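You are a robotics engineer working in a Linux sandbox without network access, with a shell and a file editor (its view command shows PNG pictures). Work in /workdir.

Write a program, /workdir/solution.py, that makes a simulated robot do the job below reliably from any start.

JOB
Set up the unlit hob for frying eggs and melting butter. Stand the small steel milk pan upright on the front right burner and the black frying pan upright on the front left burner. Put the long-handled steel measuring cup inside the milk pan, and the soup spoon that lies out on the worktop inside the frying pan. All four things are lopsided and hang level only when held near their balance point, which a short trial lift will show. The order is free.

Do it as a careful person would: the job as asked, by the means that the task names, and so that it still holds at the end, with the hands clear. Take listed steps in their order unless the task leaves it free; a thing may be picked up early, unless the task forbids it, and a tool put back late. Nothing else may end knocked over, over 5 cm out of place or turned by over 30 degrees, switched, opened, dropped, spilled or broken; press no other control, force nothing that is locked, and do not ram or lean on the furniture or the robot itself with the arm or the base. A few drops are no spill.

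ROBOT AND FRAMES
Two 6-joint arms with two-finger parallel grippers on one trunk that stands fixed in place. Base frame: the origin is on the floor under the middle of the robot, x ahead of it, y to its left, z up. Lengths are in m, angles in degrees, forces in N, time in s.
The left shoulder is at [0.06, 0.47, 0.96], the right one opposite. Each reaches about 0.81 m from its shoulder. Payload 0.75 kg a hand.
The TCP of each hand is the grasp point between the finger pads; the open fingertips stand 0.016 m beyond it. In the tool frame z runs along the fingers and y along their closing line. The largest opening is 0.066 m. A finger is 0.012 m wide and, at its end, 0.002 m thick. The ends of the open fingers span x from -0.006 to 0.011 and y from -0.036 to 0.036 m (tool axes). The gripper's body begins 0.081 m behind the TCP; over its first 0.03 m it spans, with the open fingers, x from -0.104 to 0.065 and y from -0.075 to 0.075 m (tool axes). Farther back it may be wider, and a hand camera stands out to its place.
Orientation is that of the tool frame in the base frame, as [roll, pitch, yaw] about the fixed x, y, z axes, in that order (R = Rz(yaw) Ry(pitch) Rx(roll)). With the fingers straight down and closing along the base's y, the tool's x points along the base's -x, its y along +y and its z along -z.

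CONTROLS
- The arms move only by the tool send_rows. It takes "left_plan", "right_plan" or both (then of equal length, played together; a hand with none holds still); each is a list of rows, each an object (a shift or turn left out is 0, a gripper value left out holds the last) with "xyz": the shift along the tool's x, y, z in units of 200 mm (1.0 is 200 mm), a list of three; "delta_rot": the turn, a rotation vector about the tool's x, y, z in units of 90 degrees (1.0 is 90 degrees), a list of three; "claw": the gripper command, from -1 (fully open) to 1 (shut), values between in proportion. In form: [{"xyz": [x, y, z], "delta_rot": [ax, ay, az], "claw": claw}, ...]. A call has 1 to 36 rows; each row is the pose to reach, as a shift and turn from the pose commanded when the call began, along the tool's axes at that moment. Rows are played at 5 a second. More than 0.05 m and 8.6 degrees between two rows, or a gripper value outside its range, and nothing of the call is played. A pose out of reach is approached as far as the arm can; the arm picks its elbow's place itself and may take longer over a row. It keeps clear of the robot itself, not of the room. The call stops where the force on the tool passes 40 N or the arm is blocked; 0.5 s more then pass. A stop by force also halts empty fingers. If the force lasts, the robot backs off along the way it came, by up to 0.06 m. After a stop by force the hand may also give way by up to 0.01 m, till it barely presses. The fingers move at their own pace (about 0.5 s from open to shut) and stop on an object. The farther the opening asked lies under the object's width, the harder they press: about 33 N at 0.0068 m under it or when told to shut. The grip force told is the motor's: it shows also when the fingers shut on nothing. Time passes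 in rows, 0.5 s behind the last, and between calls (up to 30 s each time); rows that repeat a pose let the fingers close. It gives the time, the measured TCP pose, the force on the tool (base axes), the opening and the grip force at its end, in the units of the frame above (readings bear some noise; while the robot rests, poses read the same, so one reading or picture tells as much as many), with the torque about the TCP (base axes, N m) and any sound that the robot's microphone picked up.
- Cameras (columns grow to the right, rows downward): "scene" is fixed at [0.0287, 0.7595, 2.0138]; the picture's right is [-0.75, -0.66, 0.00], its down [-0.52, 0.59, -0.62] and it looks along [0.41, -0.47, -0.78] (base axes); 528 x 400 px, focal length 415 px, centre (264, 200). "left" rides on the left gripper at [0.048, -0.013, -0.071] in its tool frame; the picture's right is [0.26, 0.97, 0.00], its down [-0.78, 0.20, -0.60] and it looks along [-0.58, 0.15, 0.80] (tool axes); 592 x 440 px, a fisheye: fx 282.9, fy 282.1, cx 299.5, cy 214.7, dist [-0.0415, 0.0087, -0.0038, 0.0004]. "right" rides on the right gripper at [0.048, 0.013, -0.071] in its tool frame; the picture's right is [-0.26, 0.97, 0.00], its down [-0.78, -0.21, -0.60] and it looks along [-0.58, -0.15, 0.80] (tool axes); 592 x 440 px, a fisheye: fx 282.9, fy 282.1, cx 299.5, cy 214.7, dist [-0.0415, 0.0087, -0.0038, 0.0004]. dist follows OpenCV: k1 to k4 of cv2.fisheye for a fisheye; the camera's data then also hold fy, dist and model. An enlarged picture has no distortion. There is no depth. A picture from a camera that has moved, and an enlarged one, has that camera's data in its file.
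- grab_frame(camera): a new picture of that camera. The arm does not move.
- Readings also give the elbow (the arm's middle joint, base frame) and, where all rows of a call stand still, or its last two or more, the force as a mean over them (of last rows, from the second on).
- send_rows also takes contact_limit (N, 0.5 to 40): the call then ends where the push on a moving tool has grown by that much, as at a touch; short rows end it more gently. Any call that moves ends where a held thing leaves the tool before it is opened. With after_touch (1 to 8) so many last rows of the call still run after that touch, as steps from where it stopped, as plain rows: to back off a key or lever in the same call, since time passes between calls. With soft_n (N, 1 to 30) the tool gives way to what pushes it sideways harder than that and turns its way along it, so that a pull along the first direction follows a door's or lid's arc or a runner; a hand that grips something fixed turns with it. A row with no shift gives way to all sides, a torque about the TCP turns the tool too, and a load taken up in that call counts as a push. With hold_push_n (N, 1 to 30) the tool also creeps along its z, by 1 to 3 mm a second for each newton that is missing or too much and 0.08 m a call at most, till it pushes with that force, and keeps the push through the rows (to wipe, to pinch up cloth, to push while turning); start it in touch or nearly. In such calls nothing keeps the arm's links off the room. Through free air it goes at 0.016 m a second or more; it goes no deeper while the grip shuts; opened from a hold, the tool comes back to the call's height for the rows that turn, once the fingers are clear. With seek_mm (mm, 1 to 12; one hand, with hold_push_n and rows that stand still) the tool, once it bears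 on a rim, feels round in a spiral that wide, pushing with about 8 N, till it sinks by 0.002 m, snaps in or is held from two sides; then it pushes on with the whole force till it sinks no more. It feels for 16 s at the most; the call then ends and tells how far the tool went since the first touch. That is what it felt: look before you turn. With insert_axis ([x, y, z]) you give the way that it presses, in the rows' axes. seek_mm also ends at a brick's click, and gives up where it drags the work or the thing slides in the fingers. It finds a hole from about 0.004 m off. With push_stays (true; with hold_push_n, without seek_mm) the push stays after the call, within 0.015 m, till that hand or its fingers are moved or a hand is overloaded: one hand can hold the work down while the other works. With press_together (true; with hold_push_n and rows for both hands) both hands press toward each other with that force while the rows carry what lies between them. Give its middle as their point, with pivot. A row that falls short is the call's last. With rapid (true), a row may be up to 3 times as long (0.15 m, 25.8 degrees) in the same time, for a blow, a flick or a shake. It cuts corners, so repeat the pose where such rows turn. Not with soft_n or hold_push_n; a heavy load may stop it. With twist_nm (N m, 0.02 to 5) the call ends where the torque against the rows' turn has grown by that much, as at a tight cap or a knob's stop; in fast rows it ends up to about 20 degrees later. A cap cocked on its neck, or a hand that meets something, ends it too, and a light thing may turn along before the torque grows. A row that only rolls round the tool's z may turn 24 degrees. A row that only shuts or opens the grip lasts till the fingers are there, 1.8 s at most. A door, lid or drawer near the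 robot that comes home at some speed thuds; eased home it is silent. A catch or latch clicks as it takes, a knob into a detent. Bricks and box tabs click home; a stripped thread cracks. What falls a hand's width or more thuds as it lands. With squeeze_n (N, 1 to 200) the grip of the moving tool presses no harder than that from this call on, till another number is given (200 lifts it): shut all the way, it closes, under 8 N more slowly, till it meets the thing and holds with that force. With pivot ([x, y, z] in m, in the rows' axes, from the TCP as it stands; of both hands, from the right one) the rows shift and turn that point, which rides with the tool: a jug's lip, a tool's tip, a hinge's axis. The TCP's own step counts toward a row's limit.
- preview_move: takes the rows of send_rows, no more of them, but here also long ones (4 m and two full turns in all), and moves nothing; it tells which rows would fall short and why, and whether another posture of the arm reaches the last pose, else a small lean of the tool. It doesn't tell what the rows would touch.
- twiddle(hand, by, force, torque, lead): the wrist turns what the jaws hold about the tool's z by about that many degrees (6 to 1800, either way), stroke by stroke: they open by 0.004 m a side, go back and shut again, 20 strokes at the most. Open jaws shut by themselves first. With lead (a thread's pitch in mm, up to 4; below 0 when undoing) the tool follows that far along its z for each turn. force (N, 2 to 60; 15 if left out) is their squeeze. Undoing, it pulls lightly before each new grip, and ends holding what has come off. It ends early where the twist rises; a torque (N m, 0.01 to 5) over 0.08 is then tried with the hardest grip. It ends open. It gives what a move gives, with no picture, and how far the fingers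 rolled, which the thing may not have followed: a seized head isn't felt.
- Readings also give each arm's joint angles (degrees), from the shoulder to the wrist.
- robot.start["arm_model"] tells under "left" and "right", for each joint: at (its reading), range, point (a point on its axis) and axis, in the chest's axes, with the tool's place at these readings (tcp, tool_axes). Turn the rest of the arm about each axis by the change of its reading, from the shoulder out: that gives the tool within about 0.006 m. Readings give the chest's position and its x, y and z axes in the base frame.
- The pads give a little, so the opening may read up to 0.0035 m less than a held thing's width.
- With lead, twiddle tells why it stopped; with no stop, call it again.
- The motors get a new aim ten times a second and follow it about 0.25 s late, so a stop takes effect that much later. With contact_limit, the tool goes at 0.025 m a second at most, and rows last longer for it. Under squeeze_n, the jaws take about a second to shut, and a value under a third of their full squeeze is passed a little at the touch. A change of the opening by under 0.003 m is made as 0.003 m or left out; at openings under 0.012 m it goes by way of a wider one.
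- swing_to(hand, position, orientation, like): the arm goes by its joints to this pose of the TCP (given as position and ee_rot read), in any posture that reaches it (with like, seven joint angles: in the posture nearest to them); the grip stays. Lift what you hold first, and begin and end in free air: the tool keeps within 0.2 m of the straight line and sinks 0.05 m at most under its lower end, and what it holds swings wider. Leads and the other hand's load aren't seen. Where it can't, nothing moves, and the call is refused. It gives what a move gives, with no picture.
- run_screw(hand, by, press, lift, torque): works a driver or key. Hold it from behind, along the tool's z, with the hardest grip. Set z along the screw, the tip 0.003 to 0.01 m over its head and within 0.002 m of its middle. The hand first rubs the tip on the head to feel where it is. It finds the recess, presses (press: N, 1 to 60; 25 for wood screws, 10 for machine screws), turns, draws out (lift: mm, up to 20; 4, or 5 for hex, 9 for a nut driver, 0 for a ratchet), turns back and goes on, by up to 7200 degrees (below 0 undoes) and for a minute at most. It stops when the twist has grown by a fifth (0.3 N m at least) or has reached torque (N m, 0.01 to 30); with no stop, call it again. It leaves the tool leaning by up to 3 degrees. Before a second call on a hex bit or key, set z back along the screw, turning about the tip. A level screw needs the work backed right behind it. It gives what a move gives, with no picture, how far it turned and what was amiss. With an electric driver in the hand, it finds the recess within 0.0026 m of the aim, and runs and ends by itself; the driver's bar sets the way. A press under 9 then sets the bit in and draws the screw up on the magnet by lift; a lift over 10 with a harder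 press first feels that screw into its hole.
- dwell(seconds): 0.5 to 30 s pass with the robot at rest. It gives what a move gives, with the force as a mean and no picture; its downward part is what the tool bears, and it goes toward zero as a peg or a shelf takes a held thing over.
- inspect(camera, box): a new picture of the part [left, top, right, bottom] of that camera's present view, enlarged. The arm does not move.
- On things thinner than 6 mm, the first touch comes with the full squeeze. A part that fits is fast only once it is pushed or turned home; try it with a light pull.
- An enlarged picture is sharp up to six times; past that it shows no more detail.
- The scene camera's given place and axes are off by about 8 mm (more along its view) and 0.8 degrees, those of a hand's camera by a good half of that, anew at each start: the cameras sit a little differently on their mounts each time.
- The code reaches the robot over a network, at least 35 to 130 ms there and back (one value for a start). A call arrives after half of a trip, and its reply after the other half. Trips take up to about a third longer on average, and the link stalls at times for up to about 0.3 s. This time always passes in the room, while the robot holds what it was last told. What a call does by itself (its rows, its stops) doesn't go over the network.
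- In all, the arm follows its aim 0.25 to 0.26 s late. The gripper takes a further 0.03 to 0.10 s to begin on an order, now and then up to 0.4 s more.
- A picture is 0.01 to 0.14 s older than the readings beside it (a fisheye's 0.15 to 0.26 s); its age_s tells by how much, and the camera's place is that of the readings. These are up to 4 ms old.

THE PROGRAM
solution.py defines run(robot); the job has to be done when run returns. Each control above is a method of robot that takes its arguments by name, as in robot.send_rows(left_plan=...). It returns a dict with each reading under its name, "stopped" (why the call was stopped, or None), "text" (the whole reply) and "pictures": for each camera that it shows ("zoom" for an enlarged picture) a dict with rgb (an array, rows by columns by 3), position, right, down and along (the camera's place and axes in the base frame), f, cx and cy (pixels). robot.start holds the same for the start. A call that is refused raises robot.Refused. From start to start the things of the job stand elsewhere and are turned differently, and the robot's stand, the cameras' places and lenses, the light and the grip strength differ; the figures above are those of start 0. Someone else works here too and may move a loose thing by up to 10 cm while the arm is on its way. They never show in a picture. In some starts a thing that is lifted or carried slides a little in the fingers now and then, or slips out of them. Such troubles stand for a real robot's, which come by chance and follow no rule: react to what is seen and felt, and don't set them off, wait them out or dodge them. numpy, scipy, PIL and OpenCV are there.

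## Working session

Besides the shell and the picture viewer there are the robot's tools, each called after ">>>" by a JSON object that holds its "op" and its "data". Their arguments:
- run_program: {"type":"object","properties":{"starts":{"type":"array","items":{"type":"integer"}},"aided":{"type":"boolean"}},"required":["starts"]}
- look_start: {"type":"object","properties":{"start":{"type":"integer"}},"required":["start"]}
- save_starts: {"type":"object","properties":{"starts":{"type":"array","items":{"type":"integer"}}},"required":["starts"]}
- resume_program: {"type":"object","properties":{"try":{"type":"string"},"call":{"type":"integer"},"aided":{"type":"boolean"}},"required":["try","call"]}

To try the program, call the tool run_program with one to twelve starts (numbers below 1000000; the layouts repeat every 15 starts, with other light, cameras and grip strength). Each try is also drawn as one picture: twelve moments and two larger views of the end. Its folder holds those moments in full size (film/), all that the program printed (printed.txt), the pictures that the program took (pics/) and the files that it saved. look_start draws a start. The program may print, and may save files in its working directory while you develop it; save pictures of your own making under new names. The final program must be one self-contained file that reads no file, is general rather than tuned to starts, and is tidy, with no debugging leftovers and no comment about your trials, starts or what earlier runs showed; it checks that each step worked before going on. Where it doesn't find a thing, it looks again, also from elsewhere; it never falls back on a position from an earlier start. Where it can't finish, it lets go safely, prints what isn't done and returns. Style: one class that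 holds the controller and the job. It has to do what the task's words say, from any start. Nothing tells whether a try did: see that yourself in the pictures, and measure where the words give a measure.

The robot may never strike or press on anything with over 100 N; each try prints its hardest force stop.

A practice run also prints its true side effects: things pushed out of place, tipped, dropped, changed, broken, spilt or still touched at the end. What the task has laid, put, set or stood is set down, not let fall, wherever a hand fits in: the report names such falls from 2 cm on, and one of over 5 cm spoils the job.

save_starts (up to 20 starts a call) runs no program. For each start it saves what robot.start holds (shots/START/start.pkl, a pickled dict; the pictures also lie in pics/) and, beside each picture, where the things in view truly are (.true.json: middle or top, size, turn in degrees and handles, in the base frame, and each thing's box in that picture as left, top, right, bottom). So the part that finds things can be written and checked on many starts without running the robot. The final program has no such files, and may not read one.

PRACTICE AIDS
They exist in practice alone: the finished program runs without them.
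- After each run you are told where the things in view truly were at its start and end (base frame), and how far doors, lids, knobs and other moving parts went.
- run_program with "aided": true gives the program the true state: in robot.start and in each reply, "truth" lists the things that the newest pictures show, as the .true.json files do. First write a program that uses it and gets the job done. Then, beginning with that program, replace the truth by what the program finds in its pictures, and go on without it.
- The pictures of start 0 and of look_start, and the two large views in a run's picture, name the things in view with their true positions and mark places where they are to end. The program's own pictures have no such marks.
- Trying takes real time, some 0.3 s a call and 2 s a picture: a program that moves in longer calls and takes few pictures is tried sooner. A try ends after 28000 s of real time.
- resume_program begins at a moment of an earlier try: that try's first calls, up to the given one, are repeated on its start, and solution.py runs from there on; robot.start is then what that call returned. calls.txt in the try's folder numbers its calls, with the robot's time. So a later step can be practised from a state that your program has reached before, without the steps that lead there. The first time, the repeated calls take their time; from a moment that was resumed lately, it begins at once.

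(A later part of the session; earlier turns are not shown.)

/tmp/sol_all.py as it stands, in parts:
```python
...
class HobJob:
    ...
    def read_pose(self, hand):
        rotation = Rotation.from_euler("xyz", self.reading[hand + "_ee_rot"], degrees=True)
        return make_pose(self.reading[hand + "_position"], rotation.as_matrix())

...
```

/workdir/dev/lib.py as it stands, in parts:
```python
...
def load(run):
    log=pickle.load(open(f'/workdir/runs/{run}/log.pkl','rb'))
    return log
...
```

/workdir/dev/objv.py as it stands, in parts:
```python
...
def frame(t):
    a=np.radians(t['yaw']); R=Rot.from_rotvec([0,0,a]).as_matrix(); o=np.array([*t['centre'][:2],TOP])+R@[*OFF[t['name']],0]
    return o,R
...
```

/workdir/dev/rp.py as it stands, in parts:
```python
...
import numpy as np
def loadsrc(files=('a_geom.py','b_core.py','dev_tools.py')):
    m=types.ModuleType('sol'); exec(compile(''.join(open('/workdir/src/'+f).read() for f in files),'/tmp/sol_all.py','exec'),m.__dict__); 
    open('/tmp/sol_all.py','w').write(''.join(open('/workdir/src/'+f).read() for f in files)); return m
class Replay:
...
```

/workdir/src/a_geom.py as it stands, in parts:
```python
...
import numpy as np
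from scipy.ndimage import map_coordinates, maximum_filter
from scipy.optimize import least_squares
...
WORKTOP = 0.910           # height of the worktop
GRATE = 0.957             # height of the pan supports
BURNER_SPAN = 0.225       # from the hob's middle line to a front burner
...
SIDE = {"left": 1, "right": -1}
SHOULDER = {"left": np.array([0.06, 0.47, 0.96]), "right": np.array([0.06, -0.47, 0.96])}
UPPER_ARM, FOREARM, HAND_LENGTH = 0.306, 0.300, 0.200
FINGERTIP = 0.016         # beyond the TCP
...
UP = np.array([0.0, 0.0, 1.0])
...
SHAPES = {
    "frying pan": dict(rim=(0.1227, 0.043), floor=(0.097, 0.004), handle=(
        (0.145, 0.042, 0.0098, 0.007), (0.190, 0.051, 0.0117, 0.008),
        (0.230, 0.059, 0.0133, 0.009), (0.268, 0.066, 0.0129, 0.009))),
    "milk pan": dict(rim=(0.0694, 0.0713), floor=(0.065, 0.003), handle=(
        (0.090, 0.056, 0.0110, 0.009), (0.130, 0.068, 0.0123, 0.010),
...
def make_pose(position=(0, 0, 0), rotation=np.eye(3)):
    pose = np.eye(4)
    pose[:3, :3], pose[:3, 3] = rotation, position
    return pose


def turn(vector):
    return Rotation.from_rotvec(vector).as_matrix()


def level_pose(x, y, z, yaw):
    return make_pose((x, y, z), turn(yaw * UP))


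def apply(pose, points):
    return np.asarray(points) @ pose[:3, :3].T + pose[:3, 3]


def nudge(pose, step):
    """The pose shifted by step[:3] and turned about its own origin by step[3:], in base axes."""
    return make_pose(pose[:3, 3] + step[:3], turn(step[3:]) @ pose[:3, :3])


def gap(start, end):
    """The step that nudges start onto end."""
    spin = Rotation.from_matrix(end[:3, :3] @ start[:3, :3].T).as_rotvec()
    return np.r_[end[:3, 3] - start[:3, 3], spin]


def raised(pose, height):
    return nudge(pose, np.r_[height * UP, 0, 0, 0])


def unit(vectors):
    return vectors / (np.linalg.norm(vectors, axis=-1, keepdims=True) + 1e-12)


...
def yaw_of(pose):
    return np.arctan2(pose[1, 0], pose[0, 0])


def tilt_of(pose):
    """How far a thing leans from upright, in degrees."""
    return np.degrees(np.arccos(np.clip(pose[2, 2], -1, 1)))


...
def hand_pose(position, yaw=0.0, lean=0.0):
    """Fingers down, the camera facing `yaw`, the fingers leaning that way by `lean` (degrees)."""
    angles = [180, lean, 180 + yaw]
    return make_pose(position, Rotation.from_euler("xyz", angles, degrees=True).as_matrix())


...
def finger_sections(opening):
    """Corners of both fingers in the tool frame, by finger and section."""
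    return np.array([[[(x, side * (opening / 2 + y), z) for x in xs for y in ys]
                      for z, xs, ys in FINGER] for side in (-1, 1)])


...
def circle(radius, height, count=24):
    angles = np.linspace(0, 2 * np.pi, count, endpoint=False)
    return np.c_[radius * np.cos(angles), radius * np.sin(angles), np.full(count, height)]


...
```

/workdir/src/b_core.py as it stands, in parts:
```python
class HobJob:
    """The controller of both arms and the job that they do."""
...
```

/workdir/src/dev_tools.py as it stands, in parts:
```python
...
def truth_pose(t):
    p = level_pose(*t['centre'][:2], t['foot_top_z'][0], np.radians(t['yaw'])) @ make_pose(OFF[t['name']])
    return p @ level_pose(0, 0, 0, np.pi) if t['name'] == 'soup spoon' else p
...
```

View /tmp/lay.png

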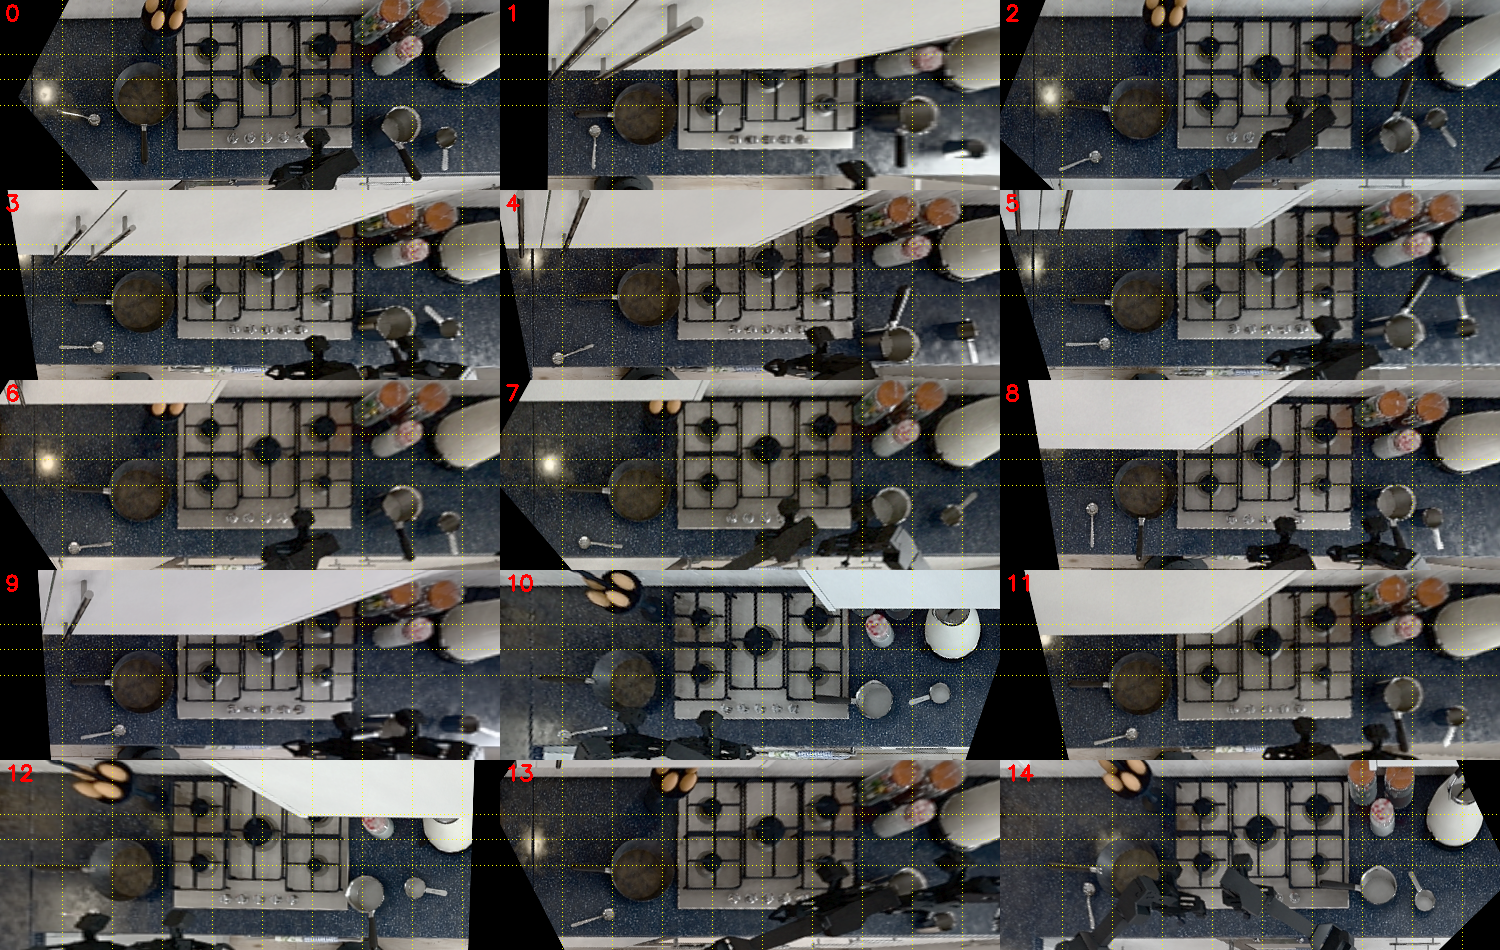

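```bash
cd /workdir/src; cat > a_plan.py <<'E'


# ---------------------------------------------------------------- reach, room and grasps

# What a hand or its load must keep off, in the hob's frame: x range, y range, top.
BLOCKS = np.array([
    (-0.175, 0.335, -0.345, 0.345, 0.009),      # the plate
    (-0.160, -0.110, -0.160, 0.160, 0.032),     # the knobs
    (-0.110, 0.335, -0.332, 0.332, 0.047),      # the pan supports
    (0.180, 0.400, 0.300, 1.300, 0.250),        # the back of the worktop, where tall things stand
    (0.120, 0.400, -1.300, -0.360, 0.250),
    (0.055, 0.400, -1.300, -0.620, 0.300),
    (0.335, 0.400, -1.300, 1.300, 1.000)])      # the wall
HAND = {"frying pan": "left", "soup spoon": "left", "milk pan": "right", "measuring cup": "right"}
HOLDER = {"soup spoon": "frying pan", "measuring cup": "milk pan"}
BALANCE = {"frying pan": 0.045, "milk pan": 0.035, "measuring cup": 0.025, "soup spoon": 0.045}


def ramp(value, low, high):
    return np.maximum((value - low) / (high - low), 0)


def angle_between(a, b):
    return np.degrees(np.arccos(np.clip((a * b).sum(axis=-1), -1, 1)))


def arm_strain(hand, poses):
    """How near each pose of the hand is to the arm's limits: 0 at ease, 1 at a limit."""
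    pointing = poses[..., :3, 2]
    wrist = poses[..., :3, 3] - HAND_LENGTH * pointing - SHOULDER[hand]
    reach, outward = np.linalg.norm(wrist, axis=-1), unit(wrist)
    across = unit(np.cross(UP, outward))
    bend = np.arccos(np.minimum(reach / (UPPER_ARM + FOREARM), 1))[..., None]
    forearm = np.cos(bend) * outward - np.sin(bend) * np.cross(outward, across)
    hinge, pitch = unit(np.cross(forearm, pointing)), angle_between(forearm, pointing)
    return np.max([ramp(reach, 0.53, 0.595), ramp(np.linalg.norm(wrist[..., :2], axis=-1), 0.22, 0.12),
                   ramp(pitch, 105, 122), ramp(pitch, 40, 15),
                   ramp(angle_between(hinge, across), 50, 110),
                   ramp(angle_between(hinge, poses[..., :3, 1]), 120, 165)], axis=0)


def hand_points(opening):
    """Points on the fingers, the gripper's body and its camera, in the tool frame."""
    sections = finger_sections(opening)[:, :5]
    fingers = [(sections[:, :-1] + share * np.diff(sections, axis=1)).reshape(-1, 3)
               for share in (0, 0.25, 0.5, 0.75)]
    body = [(x, y, z) for x in np.linspace(-0.104, 0.065, 10) for y in np.linspace(-0.075, 0.075, 9)
            for z in (-0.081, -0.111) if z > -0.1 or abs(y) > 0.07 or not -0.1 < x < 0.06]
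    camera = [(x, y, z) for x, z in ((0.065, -0.058), (0.05, -0.069)) for y in np.linspace(-0.035, 0.035, 6)]
    return np.vstack(fingers + [body, camera])


def thing_points(shape):
    """Points on the rim, the foot and the underside of the handle, in the thing's frame."""
    x, z, _, thickness = np.array(shape["handle"]).T
    along = np.linspace(x[0], x[-1] + 0.01, 12)
    foot = shape["floor"][0] if shape["floor"] else 0.005
    return np.vstack([circle(*shape["rim"], 36), circle(foot, 0, 36),
                      np.c_[along, np.zeros(12), np.interp(along, x, z - thickness)]])


def line_distance(points, corners):
    """From points in a plane to a chain of straight lines."""
    distances = []
    for start, end in zip(corners, corners[1:]):
        line = np.subtract(end, start)
        share = np.clip((points - start) @ line / (line @ line), 0, 1)
        distances.append(np.linalg.norm(points - start - share[..., None] * line, axis=-1))
    return np.min(distances, axis=0)


def thing_distance(shape, pose, points):
    x, y, z = np.moveaxis(apply(np.linalg.inv(pose), points), -1, 0)
    foot = shape["floor"][0] if shape["floor"] else 0.005
    bowl = line_distance(np.stack([np.hypot(x, y), z], -1), [(0, 0), (foot, 0), shape["rim"]])
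    handle = np.array(shape["handle"])
    spine = np.vstack([(shape["rim"][0], handle[0, 1]), handle[:, :2], handle[-1, :2] + (0.005, 0)])
    width, thickness = handle[:, 2:].max(axis=0)
    aside = np.maximum(np.abs(y) - width + thickness, 0)
    return np.minimum(bowl, np.hypot(line_distance(np.stack([x, z], -1), spine), aside) - thickness)


def block_distance(hob, points):
    x, y, z = np.moveaxis(apply(np.linalg.inv(hob), points)[..., None], -2, 0)
    x0, x1, y0, y1, top = BLOCKS.T
    outside = [np.maximum(x0 - x, x - x1), np.maximum(y0 - y, y - y1), z - top]
    return np.linalg.norm(np.maximum(outside, 0), axis=0).min(axis=-1)


def glide(start, end, spin, count):
    """Poses along a straight line that turn by `spin` about the vertical on the way."""
    rest = gap(start, nudge(end, np.r_[0, 0, 0, -spin * UP]))
    shares = np.linspace(0, 1, count)[:, None]
    poses = np.tile(np.eye(4), (count, 1, 1))
    poses[:, :3, 3] = start[:3, 3] + shares * rest[:3]
    poses[:, :3, :3] = turn(shares * spin * UP) @ turn(shares * rest[3:]) @ start[:3, :3]
    return poses


def spins_between(start, end):
    """The two ways round from one pose to another, as angles about the vertical."""
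    (xx, xy), (yx, yy) = (end[:3, :3] @ start[:3, :3].T)[:2, :2]
    spin = np.arctan2(yx - xy, xx + yy)
    return spin, spin - np.copysign(2 * np.pi, spin)


def make_grasp(contact, axes, depth, width, opening, cost):
    """A grasp in the thing's frame whose fingertips reach `depth` beyond the point of contact."""
    return SimpleNamespace(pose=make_pose(contact + (depth - FINGERTIP) * axes[:, 2], axes),
                           contact=contact, width=width, opening=opening, cost=cost)


def wall_grasps(radius, height, slope, depth, azimuths, leans):
    """Pinches of a bowl's wall at these angles from the handle, leaning along the wall."""
    grasps, slope = [], np.radians(slope)
    for outward in map(heading, np.radians(azimuths)):
        down = -np.sin(slope) * outward - np.cos(slope) * UP
        for closing in np.outer((-1, 1), np.cos(slope) * outward - np.sin(slope) * UP):
            for lean in leans:
                axes = np.c_[np.cross(closing, down), closing, down] @ turn([0, -np.radians(lean), 0])
                grasps.append(make_grasp(radius * outward + height * UP + (depth - 0.012) * down, axes,
                                         0.012, 0.003, 0.030, abs(lean) / 100))
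    return grasps


def handle_grasps(x, height, width, leans):
    """Pinches of a handle's edges, with the camera facing the bowl or the handle's end."""
    return [make_grasp(np.array([x, 0, height]), hand_pose(UP, yaw, lean)[:3, :3],
                       0.014 - abs(lean) / 7000, width, 0.038, abs(lean) / 100 + (yaw == 0) * 0.2)
            for yaw in (180, 0) for lean in leans]


GRASPS = {
    "frying pan": wall_grasps(0.1227, 0.043, 33, 0.034, (-60, -45, -32, 32, 45, 60), (0,)),
    "milk pan": wall_grasps(0.067, 0.0713, 0, 0.040, (-150, -135, -50, 45, 60, 75, 90, 110, 130, 150, 180),
                            (0, 15, 25, 35)),
    "measuring cup": handle_grasps(0.057, 0.0513, 0.0176, (0, 15, 25, 35))
    + handle_grasps(0.105, 0.0515, 0.020, (0, 15, 25, 35))
    + wall_grasps(0.039, 0.052, 3, 0.022, (-90, -70, -50, 50, 70, 90), (0, 15, 25, 35)),
    "soup spoon": handle_grasps(0.050, 0.017, 0.006, (0, 15, 25, 35)),
}
E
cat > c_plan.py <<'E'

    # ------------------------------------------------------------ planning

    def clearance(self, points, ignore=None):
        """For each set of points, how far it keeps from the hob, the bystanders and the things."""
        distances = [thing_distance(SHAPES[name], pose, points)
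                     for name, pose in self.things.items() if name != ignore]
        return np.min(distances + [block_distance(self.hob, points)], axis=0).min(axis=-1)

    def burner(self, hand):
        return self.hob @ make_pose((0, SIDE[hand] * BURNER_SPAN, GRATE - WORKTOP))

    def goals(self, name, grasp):
        """The poses in which a thing may end, each with a cost."""
        hand = HAND[name]
        if name not in HOLDER:
            # With the handle over a bar of the support, a lopsided pan stands firmest.
            return [(self.burner(hand) @ level_pose(0, 0, 0, np.radians(yaw * SIDE[hand])), cost)
                    for yaw, cost in ((90, 0.0), (180, 0.2), (0, 0.5), (-90, 0.5))]
        floor = self.things[HOLDER[name]] @ make_pose(SHAPES[HOLDER[name]]["floor"][1] * UP)
        if name == "soup spoon":
            inside, yaws = make_pose((-0.0645, 0, 0)), range(0, 360, 15)
        else:
            # The cup's handle comes to rest on the pan's rim, which tips the cup a little.
            aside = -0.012 * unit(grasp.contact[:2])[1]
            inside, yaws = make_pose((-0.004, aside, 0.0056), turn([0, -np.radians(9), 0])), range(45, 316, 15)
        return [(floor @ level_pose(0, 0, 0, np.radians(yaw)) @ inside, 0.0) for yaw in yaws]

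    def route(self, start, end, spin, points, margin, ignore=None):
        """A low way from start to end: the straight line, raised where points would come too near."""
        step = gap(start, end)
        line = glide(start, end, spin, int(max(np.linalg.norm(step[:2]) / 0.02, abs(spin) / 0.1)) + 3)
        swept = np.array([apply(pose, points) for pose in line])
        lifts = np.zeros(len(line))
        for lift in np.arange(0, 0.16, 0.01):
            lifts[self.clearance(swept + lift * UP, ignore) < margin] = lift + 0.01
        heights = maximum_filter1d(line[:, 2, 3] + lifts, 3)
        heights = np.minimum(np.maximum.accumulate(heights), np.maximum.accumulate(heights[::-1])[::-1])
        line[:, 2, 3] = heights
        return line

    def grasp_room(self, name, pose, grasp):
        """How far the open hand keeps from everything on the last stretch to this grasp."""
        points = np.array([apply(pose @ grasp.pose, hand_points(grasp.opening) - back * UP)
                           for back in (0, 0.02, 0.04, 0.06)])
        return min(self.clearance(points, name).min(), thing_distance(SHAPES[name], pose, points).min() + 0.005)

    def plan(self, name, grasps):
        """The best of these grasps, with a goal that it can reach and the turn on the way there."""
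        hand, start, options = HAND[name], self.things[name], []
        hop = SHAPES[HOLDER[name]]["rim"][1] + 0.02 if name in HOLDER else 0.03
        for grasp in grasps:
            room = self.grasp_room(name, start, grasp)
            if room < 0.003 or arm_strain(hand, start @ grasp.pose) > 1:
                continue
            lever = np.linalg.norm(grasp.contact[:2] - (BALANCE[name], 0))
            for goal, cost in self.goals(name, grasp):
                for spin in spins_between(start, goal):
                    way = np.concatenate([glide(raised(start, 0.05), raised(goal, hop), spin, 12), [start, goal]])
                    strain = arm_strain(hand, way @ grasp.pose).max()
                    if strain <= 1:
                        options.append((cost + grasp.cost + 6 * lever + 1.5 * strain ** 2 + 0.15 * abs(spin)
                                        + ramp(room, 0.014, 0.003), grasp, goal, spin, strain, room))
        best = (np.inf, None)
        for cost, grasp, goal, spin, strain, room0 in sorted(options, key=lambda option: option[0]):
            if cost >= best[0]:
                break
            room = self.grasp_room(name, goal, grasp)
            cost += ramp(room, 0.014, 0.003)
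            if room < 0.003 or cost >= best[0]:
                continue
            points = np.r_[thing_points(SHAPES[name]), apply(grasp.pose, hand_points(grasp.width))]
            way = self.route(raised(start, 0.02), raised(goal, 0.02), spin, points, 0.012, name)
            height = way[:, 2, 3].max() - goal[2, 3]
            if height < hop + 0.05 and arm_strain(hand, way @ grasp.pose).max() <= 1.1:
                cost += 5 * max(height - hop, 0)
                if cost < best[0]:
                    best = cost, SimpleNamespace(grasp=grasp, goal=goal, spin=spin, info=(cost, strain, room0, room, height))
        return best[1]
E
sed -i 's/from scipy.ndimage import map_coordinates, maximum_filter/from scipy.ndimage import map_coordinates, maximum_filter, maximum_filter1d/' a_geom.py
cd ../dev; sed -i "s/files=('a_geom.py','b_core.py','dev_tools.py')/files=('a_geom.py','a_plan.py','b_core.py','c_plan.py','dev_tools.py')/" rp.py
cat > t4.py <<'E'
from rp import *
import json,glob
S=loadsrc()
def truth(s):
    T={}
    for f in glob.glob(f'/workdir/shots/{s}/**/*.true.json',recursive=True):
        j=json.load(open(f)); j=j if isinstance(j,list) else j.get('things',j)
        for t in j: T[t['name']]=t
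    return T
def mkjob(s):
    st=pickle.load(open(f'/workdir/shots/{s}/start.pkl','rb'))
    class R: start=st
    job=S.HobJob(R); T=truth(s); b=T['front left burner']['top']
    job.hob=S.make_pose((b[0],b[1]-.225,.91))
    for n in S.SHAPES:
        if n in T: job.things[n]=S.truth_pose(T[n])
    return job
if __name__=='__main__':
  for s in range(15):
    job=mkjob(s)
    for n in ('frying pan','soup spoon','milk pan','measuring cup'):
        if n not in job.things: print(s,n,'hidden'); continue
        t0=time.time(); p=job.plan(n,S.GRASPS[n])
        if p is None: print(s,n,'NO PLAN'); continue
        g=p.grasp; c=g.contact
        print(s,n[:6],'r %.3f az %4.0f tilt %2.0f'%(np.hypot(*c[:2]),np.degrees(np.arctan2(c[1],c[0])),180-S.tilt_of(g.pose)),'yaw %4.0f>%4.0f spin %4.0f'%(np.degrees(S.yaw_of(job.things[n])),np.degrees(S.yaw_of(p.goal)),np.degrees(p.spin)),'cost %.2f strain %.2f room %.3f %.3f h %.2f'%p.info,'%.1fs'%(time.time()-t0))
        job.things[n]=p.goal
E
python3 t4.py
```

```text
0 frying pan NO PLAN
0 soup s r 0.050 az    0 tilt 35 yaw   73>  43 spin  -30 cost 2.11 strain 0.39 room 0.009 0.006 h 0.06 0.2s
0 milk p r 0.067 az   90 tilt 25 yaw -172>-180 spin   -8 cost 2.51 strain 0.83 room 0.011 0.011 h 0.02 0.6s
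0 measur r 0.105 az    0 tilt 35 yaw  177>-135 spin   48 cost 2.36 strain 0.80 room 0.012 0.012 h 0.09 0.8s
1 frying pan NO PLAN
1 soup s r 0.050 az    0 tilt 15 yaw  180> 180 spin   -0 cost 1.02 strain 0.00 room 0.016 0.005 h 0.06 0.3s
1 milk p r 0.067 az   45 tilt 15 yaw  152>-180 spin   28 cost 0.73 strain 0.10 room 0.014 0.014 h 0.02 0.4s
1 measur r 0.105 az    0 tilt 35 yaw  104>-135 spin  121 cost 1.59 strain 0.00 room 0.012 0.012 h 0.08 1.0s
2 frying pan NO PLAN
2 soup s r 0.050 az    0 tilt  0 yaw  108> 105 spin   -3 cost 0.96 strain 0.27 room 0.016 0.005 h 0.06 0.4s
2 milk p r 0.067 az  -50 tilt 15 yaw   -5> -90 spin  -85 cost 0.90 strain 0.38 room 0.015 0.015 h 0.02 0.4s
2 measur r 0.105 az    0 tilt 35 yaw -145>-150 spin   -5 cost 1.40 strain 0.00 room 0.012 0.012 h 0.11 1.4s
3 frying pan NO PLAN
3 soup s r 0.050 az    0 tilt  0 yaw   90>  90 spin   -0 cost 0.96 strain 0.27 room 0.016 0.005 h 0.06 0.4s
3 milk p r 0.067 az   45 tilt 15 yaw -176>-180 spin   -4 cost 0.67 strain 0.10 room 0.014 0.014 h 0.02 0.4s
3 measur r 0.038 az   50 tilt 15 yaw   48>  60 spin   12 cost 2.03 strain 0.69 room 0.014 0.004 h 0.09 1.0s
4 frying pan NO PLAN
4 soup s r 0.050 az    0 tilt  0 yaw  -70> -73 spin   -3 cost 0.86 strain 0.00 room 0.016 0.005 h 0.06 0.4s
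4 milk p r 0.067 az  -50 tilt  0 yaw    3> -90 spin  -93 cost 0.56 strain 0.02 room 0.016 0.016 h 0.02 0.5s
4 measur r 0.105 az    0 tilt 25 yaw -166>-165 spin    1 cost 1.27 strain 0.00 room 0.012 0.012 h 0.11 1.9s
5 frying pan NO PLAN
5 soup s r 0.050 az    0 tilt  0 yaw   90>  90 spin   -0 cost 0.86 strain 0.08 room 0.016 0.005 h 0.06 0.4s
5 milk p r 0.067 az  -50 tilt  0 yaw  -13> -90 spin  -77 cost 0.51 strain 0.02 room 0.016 0.016 h 0.02 0.4s
5 measur r 0.038 az  -50 tilt 15 yaw   12>   0 spin  -12 cost 1.64 strain 0.44 room 0.014 0.004 h 0.10 1.6s
6 frying pan NO PLAN
6 soup s r 0.050 az    0 tilt  0 yaw  -82> -75 spin    7 cost 0.94 strain 0.22 room 0.016 0.005 h 0.06 0.4s
6 milk p r 0.067 az   60 tilt 15 yaw -178>-180 spin   -2 cost 1.21 strain 0.58 room 0.015 0.015 h 0.02 0.4s
6 measur r 0.105 az    0 tilt 35 yaw -170>-135 spin   35 cost 1.44 strain 0.23 room 0.012 0.012 h 0.09 0.8s
7 frying pan NO PLAN
7 soup s r 0.050 az    0 tilt  0 yaw  -95> -90 spin    5 cost 0.93 strain 0.22 room 0.016 0.005 h 0.06 0.4s
7 milk p r 0.067 az   45 tilt 15 yaw  178>-180 spin    2 cost 0.83 strain 0.35 room 0.014 0.014 h 0.02 0.4s
7 measur r 0.057 az    0 tilt 35 yaw  -47>  15 spin   62 cost 2.35 strain 0.43 room 0.008 0.008 h 0.09 1.1s
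8 frying pan NO PLAN
8 soup s r 0.050 az    0 tilt  0 yaw  180> 175 spin   -5 cost 0.86 strain 0.00 room 0.016 0.005 h 0.06 0.3s
8 milk p r 0.067 az   45 tilt  0 yaw -177>-180 spin   -3 cost 0.50 strain 0.00 room 0.016 0.016 h 0.02 0.4s
8 measur r 0.105 az    0 tilt 15 yaw -166>-135 spin   31 cost 1.25 strain 0.24 room 0.012 0.012 h 0.09 1.3s
9 frying pan NO PLAN
9 soup s r 0.050 az    0 tilt  0 yaw  101> 105 spin    4 cost 0.86 strain 0.00 room 0.016 0.005 h 0.06 0.4s
9 milk p r 0.067 az   45 tilt  0 yaw   95>-180 spin   85 cost 0.76 strain 0.17 room 0.016 0.016 h 0.02 0.4s
9 measur r 0.105 az    0 tilt 15 yaw -110>-135 spin  -25 cost 1.61 strain 0.56 room 0.012 0.012 h 0.08 1.4s
10 frying pan NO PLAN
10 soup s r 0.050 az    0 tilt  0 yaw  -77> -75 spin    2 cost 0.89 strain 0.16 room 0.016 0.005 h 0.06 0.4s
10 milk p r 0.067 az   60 tilt 15 yaw   90>-180 spin   90 cost 1.07 strain 0.30 room 0.015 0.015 h 0.02 0.4s
10 measur r 0.105 az    0 tilt 35 yaw  108>-135 spin  117 cost 1.59 strain 0.07 room 0.012 0.012 h 0.08 0.7s
11 frying pan NO PLAN
11 soup s r 0.050 az    0 tilt  0 yaw  103>  90 spin  -13 cost 0.95 strain 0.22 room 0.016 0.005 h 0.06 0.4s
11 milk p r 0.067 az   45 tilt 15 yaw  174>-180 spin    6 cost 0.84 strain 0.35 room 0.014 0.014 h 0.02 0.4s
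11 measur r 0.105 az    0 tilt 35 yaw  156>-135 spin   69 cost 1.48 strain 0.14 room 0.012 0.012 h 0.08 0.8s
12 frying pan NO PLAN
12 soup s r 0.050 az    0 tilt  0 yaw   90>  90 spin   -0 cost 0.92 strain 0.22 room 0.016 0.005 h 0.06 0.4s
12 milk p r 0.067 az   45 tilt 15 yaw -169>-180 spin  -11 cost 0.85 strain 0.35 room 0.014 0.014 h 0.02 0.4s
12 measur r 0.057 az    0 tilt 35 yaw -100>  15 spin  115 cost 2.49 strain 0.43 room 0.008 0.008 h 0.08 1.1s
13 frying pan NO PLAN
13 soup s r 0.050 az    0 tilt  0 yaw  106> 105 spin   -1 cost 0.85 strain 0.00 room 0.016 0.005 h 0.06 0.4s
13 milk p r 0.067 az   45 tilt  0 yaw   90>-180 spin   90 cost 0.73 strain 0.01 room 0.016 0.016 h 0.02 0.5s
13 measur r 0.038 az  -50 tilt 15 yaw   -1> -15 spin  -14 cost 1.35 strain 0.14 room 0.014 0.004 h 0.09 1.2s
14 frying pan NO PLAN
14 soup s r 0.050 az    0 tilt  0 yaw  180> 180 spin   -0 cost 0.85 strain 0.00 room 0.016 0.005 h 0.06 0.3s
14 milk p r 0.067 az   45 tilt  0 yaw   90>-180 spin   90 cost 0.88 strain 0.32 room 0.016 0.016 h 0.02 0.5s
14 measur r 0.038 az  -50 tilt 15 yaw   27> -15 spin  -42 cost 1.93 strain 0.60 room 0.014 0.004 h 0.09 1.2s
```

```bash
cd /workdir/dev; cat > t5.py <<'E'
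from t4 import *
job=mkjob(2); n='frying pan'; P=job.things[n]
for g in S.GRASPS[n]:
    c=g.contact; goal=job.goals(n,g)[0][0]
    pts=np.r_[S.thing_points(S.SHAPES[n]), S.apply(g.pose, S.hand_points(g.width))]
    way=job.route(S.raised(P,.02),S.raised(goal,.02),0,pts,.012,n)
    print(round(np.degrees(np.arctan2(c[1],c[0]))),job.grasp_room(n,P,g).round(3),S.arm_strain('left',P@g.pose).round(2),job.grasp_room(n,goal,g).round(3),S.arm_strain('left',goal@g.pose).round(2),way[:,2,3].max().round(3))
E
python3 t5.py
```

```text
-60 0.0 2.71 0.0 3.56 1.127
-60 0.0 2.71 0.0 3.56 1.127
-45 0.0 2.33 0.0 2.91 1.127
-45 0.0 2.33 0.0 2.91 1.127
-32 0.013 1.88 0.0 2.26 1.117
-32 0.0 1.88 0.0 2.26 1.127
32 0.017 1.12 0.002 0.63 0.978
32 0.013 0.0 0.002 0.0 0.978
45 0.017 1.33 0.002 0.17 0.978
45 0.017 0.0 0.002 0.0 0.978
60 0.017 0.98 0.002 0.07 0.978
60 0.017 0.0 0.002 0.07 0.978
```

```bash
cd /workdir/src; python3 - <<'E'
import re
s=open('a_plan.py').read()
old=s[s.index('def arm_strain'):s.index('def hand_points')]
new='''def arm_axes(hand, poses):
    """For poses of the hand: the wrist from the shoulder, and the axes of the joints up to it."""
    pointing = poses[..., :3, 2]
    wrist = poses[..., :3, 3] - HAND_LENGTH * pointing - SHOULDER[hand]
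    outward, across = unit(wrist), unit(np.cross(UP, wrist))
    bend = np.arccos(np.minimum(np.linalg.norm(wrist, axis=-1, keepdims=True) / (2 * ARM_LINK), 1))
    forearm = np.cos(bend) * outward - np.sin(bend) * np.cross(outward, across)
    return wrist, across, forearm, unit(np.cross(forearm, pointing))


def arm_strain(hand, poses):
    """How near each pose of the hand is to the arm's limits: 0 at ease, 1 at a limit."""
    wrist, across, forearm, hinge = arm_axes(hand, poses)
    pitch = angle_between(forearm, poses[..., :3, 2])
    return np.max([ramp(np.linalg.norm(wrist, axis=-1), 0.53, 0.595),
                   ramp(np.linalg.norm(wrist[..., :2], axis=-1), 0.22, 0.12),
                   ramp(pitch, 105, 122), ramp(pitch, 40, 15),
                   ramp(angle_between(hinge, across), 50, 110),
                   ramp(angle_between(hinge, poses[..., :3, 1]), 120, 165)], axis=0)


def error_model(hand, pose, camera=None):
    """The 6 x 15 matrix that turns an arm's errors into the error of its TCP, or of its camera."""
    wrist, across, forearm, hinge = arm_axes(hand, pose)
    point = (pose if camera is None else camera)[:3, 3] - SHOULDER[hand]
    joints = ((0, UP), (0, across), (wrist - ARM_LINK * forearm, across),
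              (wrist, forearm), (wrist, hinge), (wrist, pose[:3, 2]))
    columns = np.array([np.r_[np.cross(axis, point - spot), axis] for spot, axis in joints]).T
    mount = np.kron(np.eye(2), pose[:3, :3]) * (camera is not None)
    return np.hstack([columns, mount, np.eye(6)[:, :3]])


'''
s=s.replace(old,new)
open('a_plan.py','w').write(s)
g=open('a_geom.py').read()
g=g.replace("UPPER_ARM, FOREARM, HAND_LENGTH = 0.306, 0.300, 0.200","ARM_LINK = 0.303          # upper arm, and forearm\nHAND_LENGTH = 0.200       # from the wrist to the TCP")
open('a_geom.py','w').write(g)
E
cd ../dev; cat > t6.py <<'E'
from rp import *
S=loadsrc()
for run in ('004_start1','004_start10'):
    r=Replay(run); job=S.HobJob(r)
    for n,k,rep in r.log[1:]:
        if n=='swing_to':
            job.reading=rep; h=k['hand']; p=job.read_pose(h)
            A=job.error_model(h,p[:3,3],False)[:,:6]; B=S.error_model(h,p)[:,:6]
            sg=np.sign((A*B).sum(0)); print(run,h,sg,np.abs(A-B*sg)[:3].max().round(3),np.abs(A-B*sg)[3:].max().round(3),rep[h+'_joint angles'],S.arm_strain(h,p).round(2))
E
python3 t6.py
```

```text
004_start1 left [-1.  1.  1. -1.  1. -1.] 0.003 0.008 [85.4, -13.5, 0.0, 90.3, 0.0, 104.7, -4.2] 0.01
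004_start1 right [1. 1. 1. 1. 1. 1.] 0.003 0.009 [85.4, -14.8, 0.0, 91.2, 0.0, 104.5, -4.7] 0.0
004_start1 left [-1.  1.  1. -1.  1. -1.] 0.003 0.008 [11.5, -16.1, 0.0, 92.7, -0.1, 104.7, 11.0] 0.01
004_start1 left [-1.  1.  1. -1.  1. -1.] 0.003 0.007 [-42.0, -1.3, 0.0, 77.1, -0.1, 105.0, -42.1] 0.02
004_start1 left [-1.  1.  1. -1.  1. -1.] 0.003 0.003 [-34.6, 28.6, 0.0, 42.4, -0.1, 110.0, -114.3] 0.83
004_start1 left [-1.  1.  1. -1.  1. -1.] 0.003 0.009 [-22.6, -2.0, 0.0, 95.8, 12.3, 60.7, -26.3] 0.0
004_start1 left [-1.  1.  1. -1.  1. -1.] 0.003 0.006 [10.3, 6.7, 0.0, 76.4, -14.9, 97.4, 88.2] 0.0
004_start1 left [-1.  1.  1. -1.  1. -1.] 0.003 0.009 [85.6, -13.4, 0.0, 90.3, -0.3, 104.3, -4.0] 0.0
004_start1 right [1. 1. 1. 1. 1. 1.] 0.003 0.009 [11.5, -15.9, 0.0, 92.6, -0.2, 104.6, 10.9] 0.0
004_start1 right [1. 1. 1. 1. 1. 1.] 0.003 0.006 [-42.0, -1.4, 0.0, 77.1, -0.1, 104.9, -42.2] 0.01
004_start1 right [1. 1. 1. 1. 1. 1.] 0.002 0.004 [-34.6, 28.5, 0.0, 42.3, 0.0, 109.9, -114.4] 0.83
004_start1 right [1. 1. 1. 1. 1. 1.] 0.003 0.007 [-22.8, -1.7, 0.0, 95.5, 12.6, 61.2, -26.6] 0.0
004_start1 right [1. 1. 1. 1. 1. 1.] 0.002 0.005 [10.2, 6.6, 0.0, 76.2, -14.7, 97.5, 88.2] 0.0
004_start1 right [1. 1. 1. 1. 1. 1.] 0.003 0.009 [85.4, -13.3, 0.0, 90.4, 0.0, 104.2, -3.9] 0.0
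004_start10 left [-1.  1.  1. -1.  1. -1.] 0.003 0.008 [85.4, -13.4, 0.0, 90.4, 0.1, 104.7, -4.2] 0.01
004_start10 right [1. 1. 1. 1. 1. 1.] 0.003 0.008 [85.5, -13.4, 0.0, 90.3, 0.0, 104.6, -4.0] 0.01
004_start10 left [-1.  1.  1. -1.  1. -1.] 0.003 0.008 [11.6, -17.2, 0.0, 93.7, 0.1, 104.7, 11.0] 0.01
004_start10 left [-1.  1.  1. -1.  1. -1.] 0.002 0.006 [-42.8, -2.5, 0.0, 78.4, -0.1, 104.9, -43.0] 0.01
004_start10 left [-1.  1.  1. -1.  1. -1.] 0.003 0.004 [-35.2, 27.0, 0.0, 44.8, 0.1, 109.2, -114.9] 0.77
004_start10 left [-1.  1.  1. -1.  1. -1.] 0.003 0.009 [-23.2, -3.1, 0.0, 97.0, 12.7, 61.1, -27.1] 0.0
004_start10 left [-1.  1.  1. -1.  1. -1.] 0.003 0.009 [10.5, 5.2, 0.0, 78.3, -14.8, 97.0, 88.5] 0.0
004_start10 left [-1.  1.  1. -1.  1. -1.] 0.003 0.009 [85.5, -13.4, 0.0, 90.5, -0.1, 104.3, -4.1] 0.0
004_start10 right [1. 1. 1. 1. 1. 1.] 0.003 0.009 [11.9, -17.3, 0.0, 93.8, -0.1, 104.6, 11.4] 0.0
004_start10 right [1. 1. 1. 1. 1. 1.] 0.002 0.006 [-42.7, -2.5, 0.0, 78.4, -0.3, 104.5, -42.7] 0.0
004_start10 right [1. 1. 1. 1. 1. 1.] 0.002 0.002 [-35.1, 26.9, 0.0, 45.0, -0.3, 109.1, -114.6] 0.77
004_start10 right [1. 1. 1. 1. 1. 1.] 0.003 0.008 [-23.2, -3.1, 0.0, 96.9, 12.7, 61.2, -27.1] 0.0
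004_start10 right [1. 1. 1. 1. 1. 1.] 0.002 0.007 [10.3, 5.2, 0.0, 78.2, -14.5, 97.1, 88.1] 0.0
004_start10 right [1. 1. 1. 1. 1. 1.] 0.003 0.009 [85.6, -13.6, 0.0, 90.6, -0.2, 104.1, -3.8] 0.0
```

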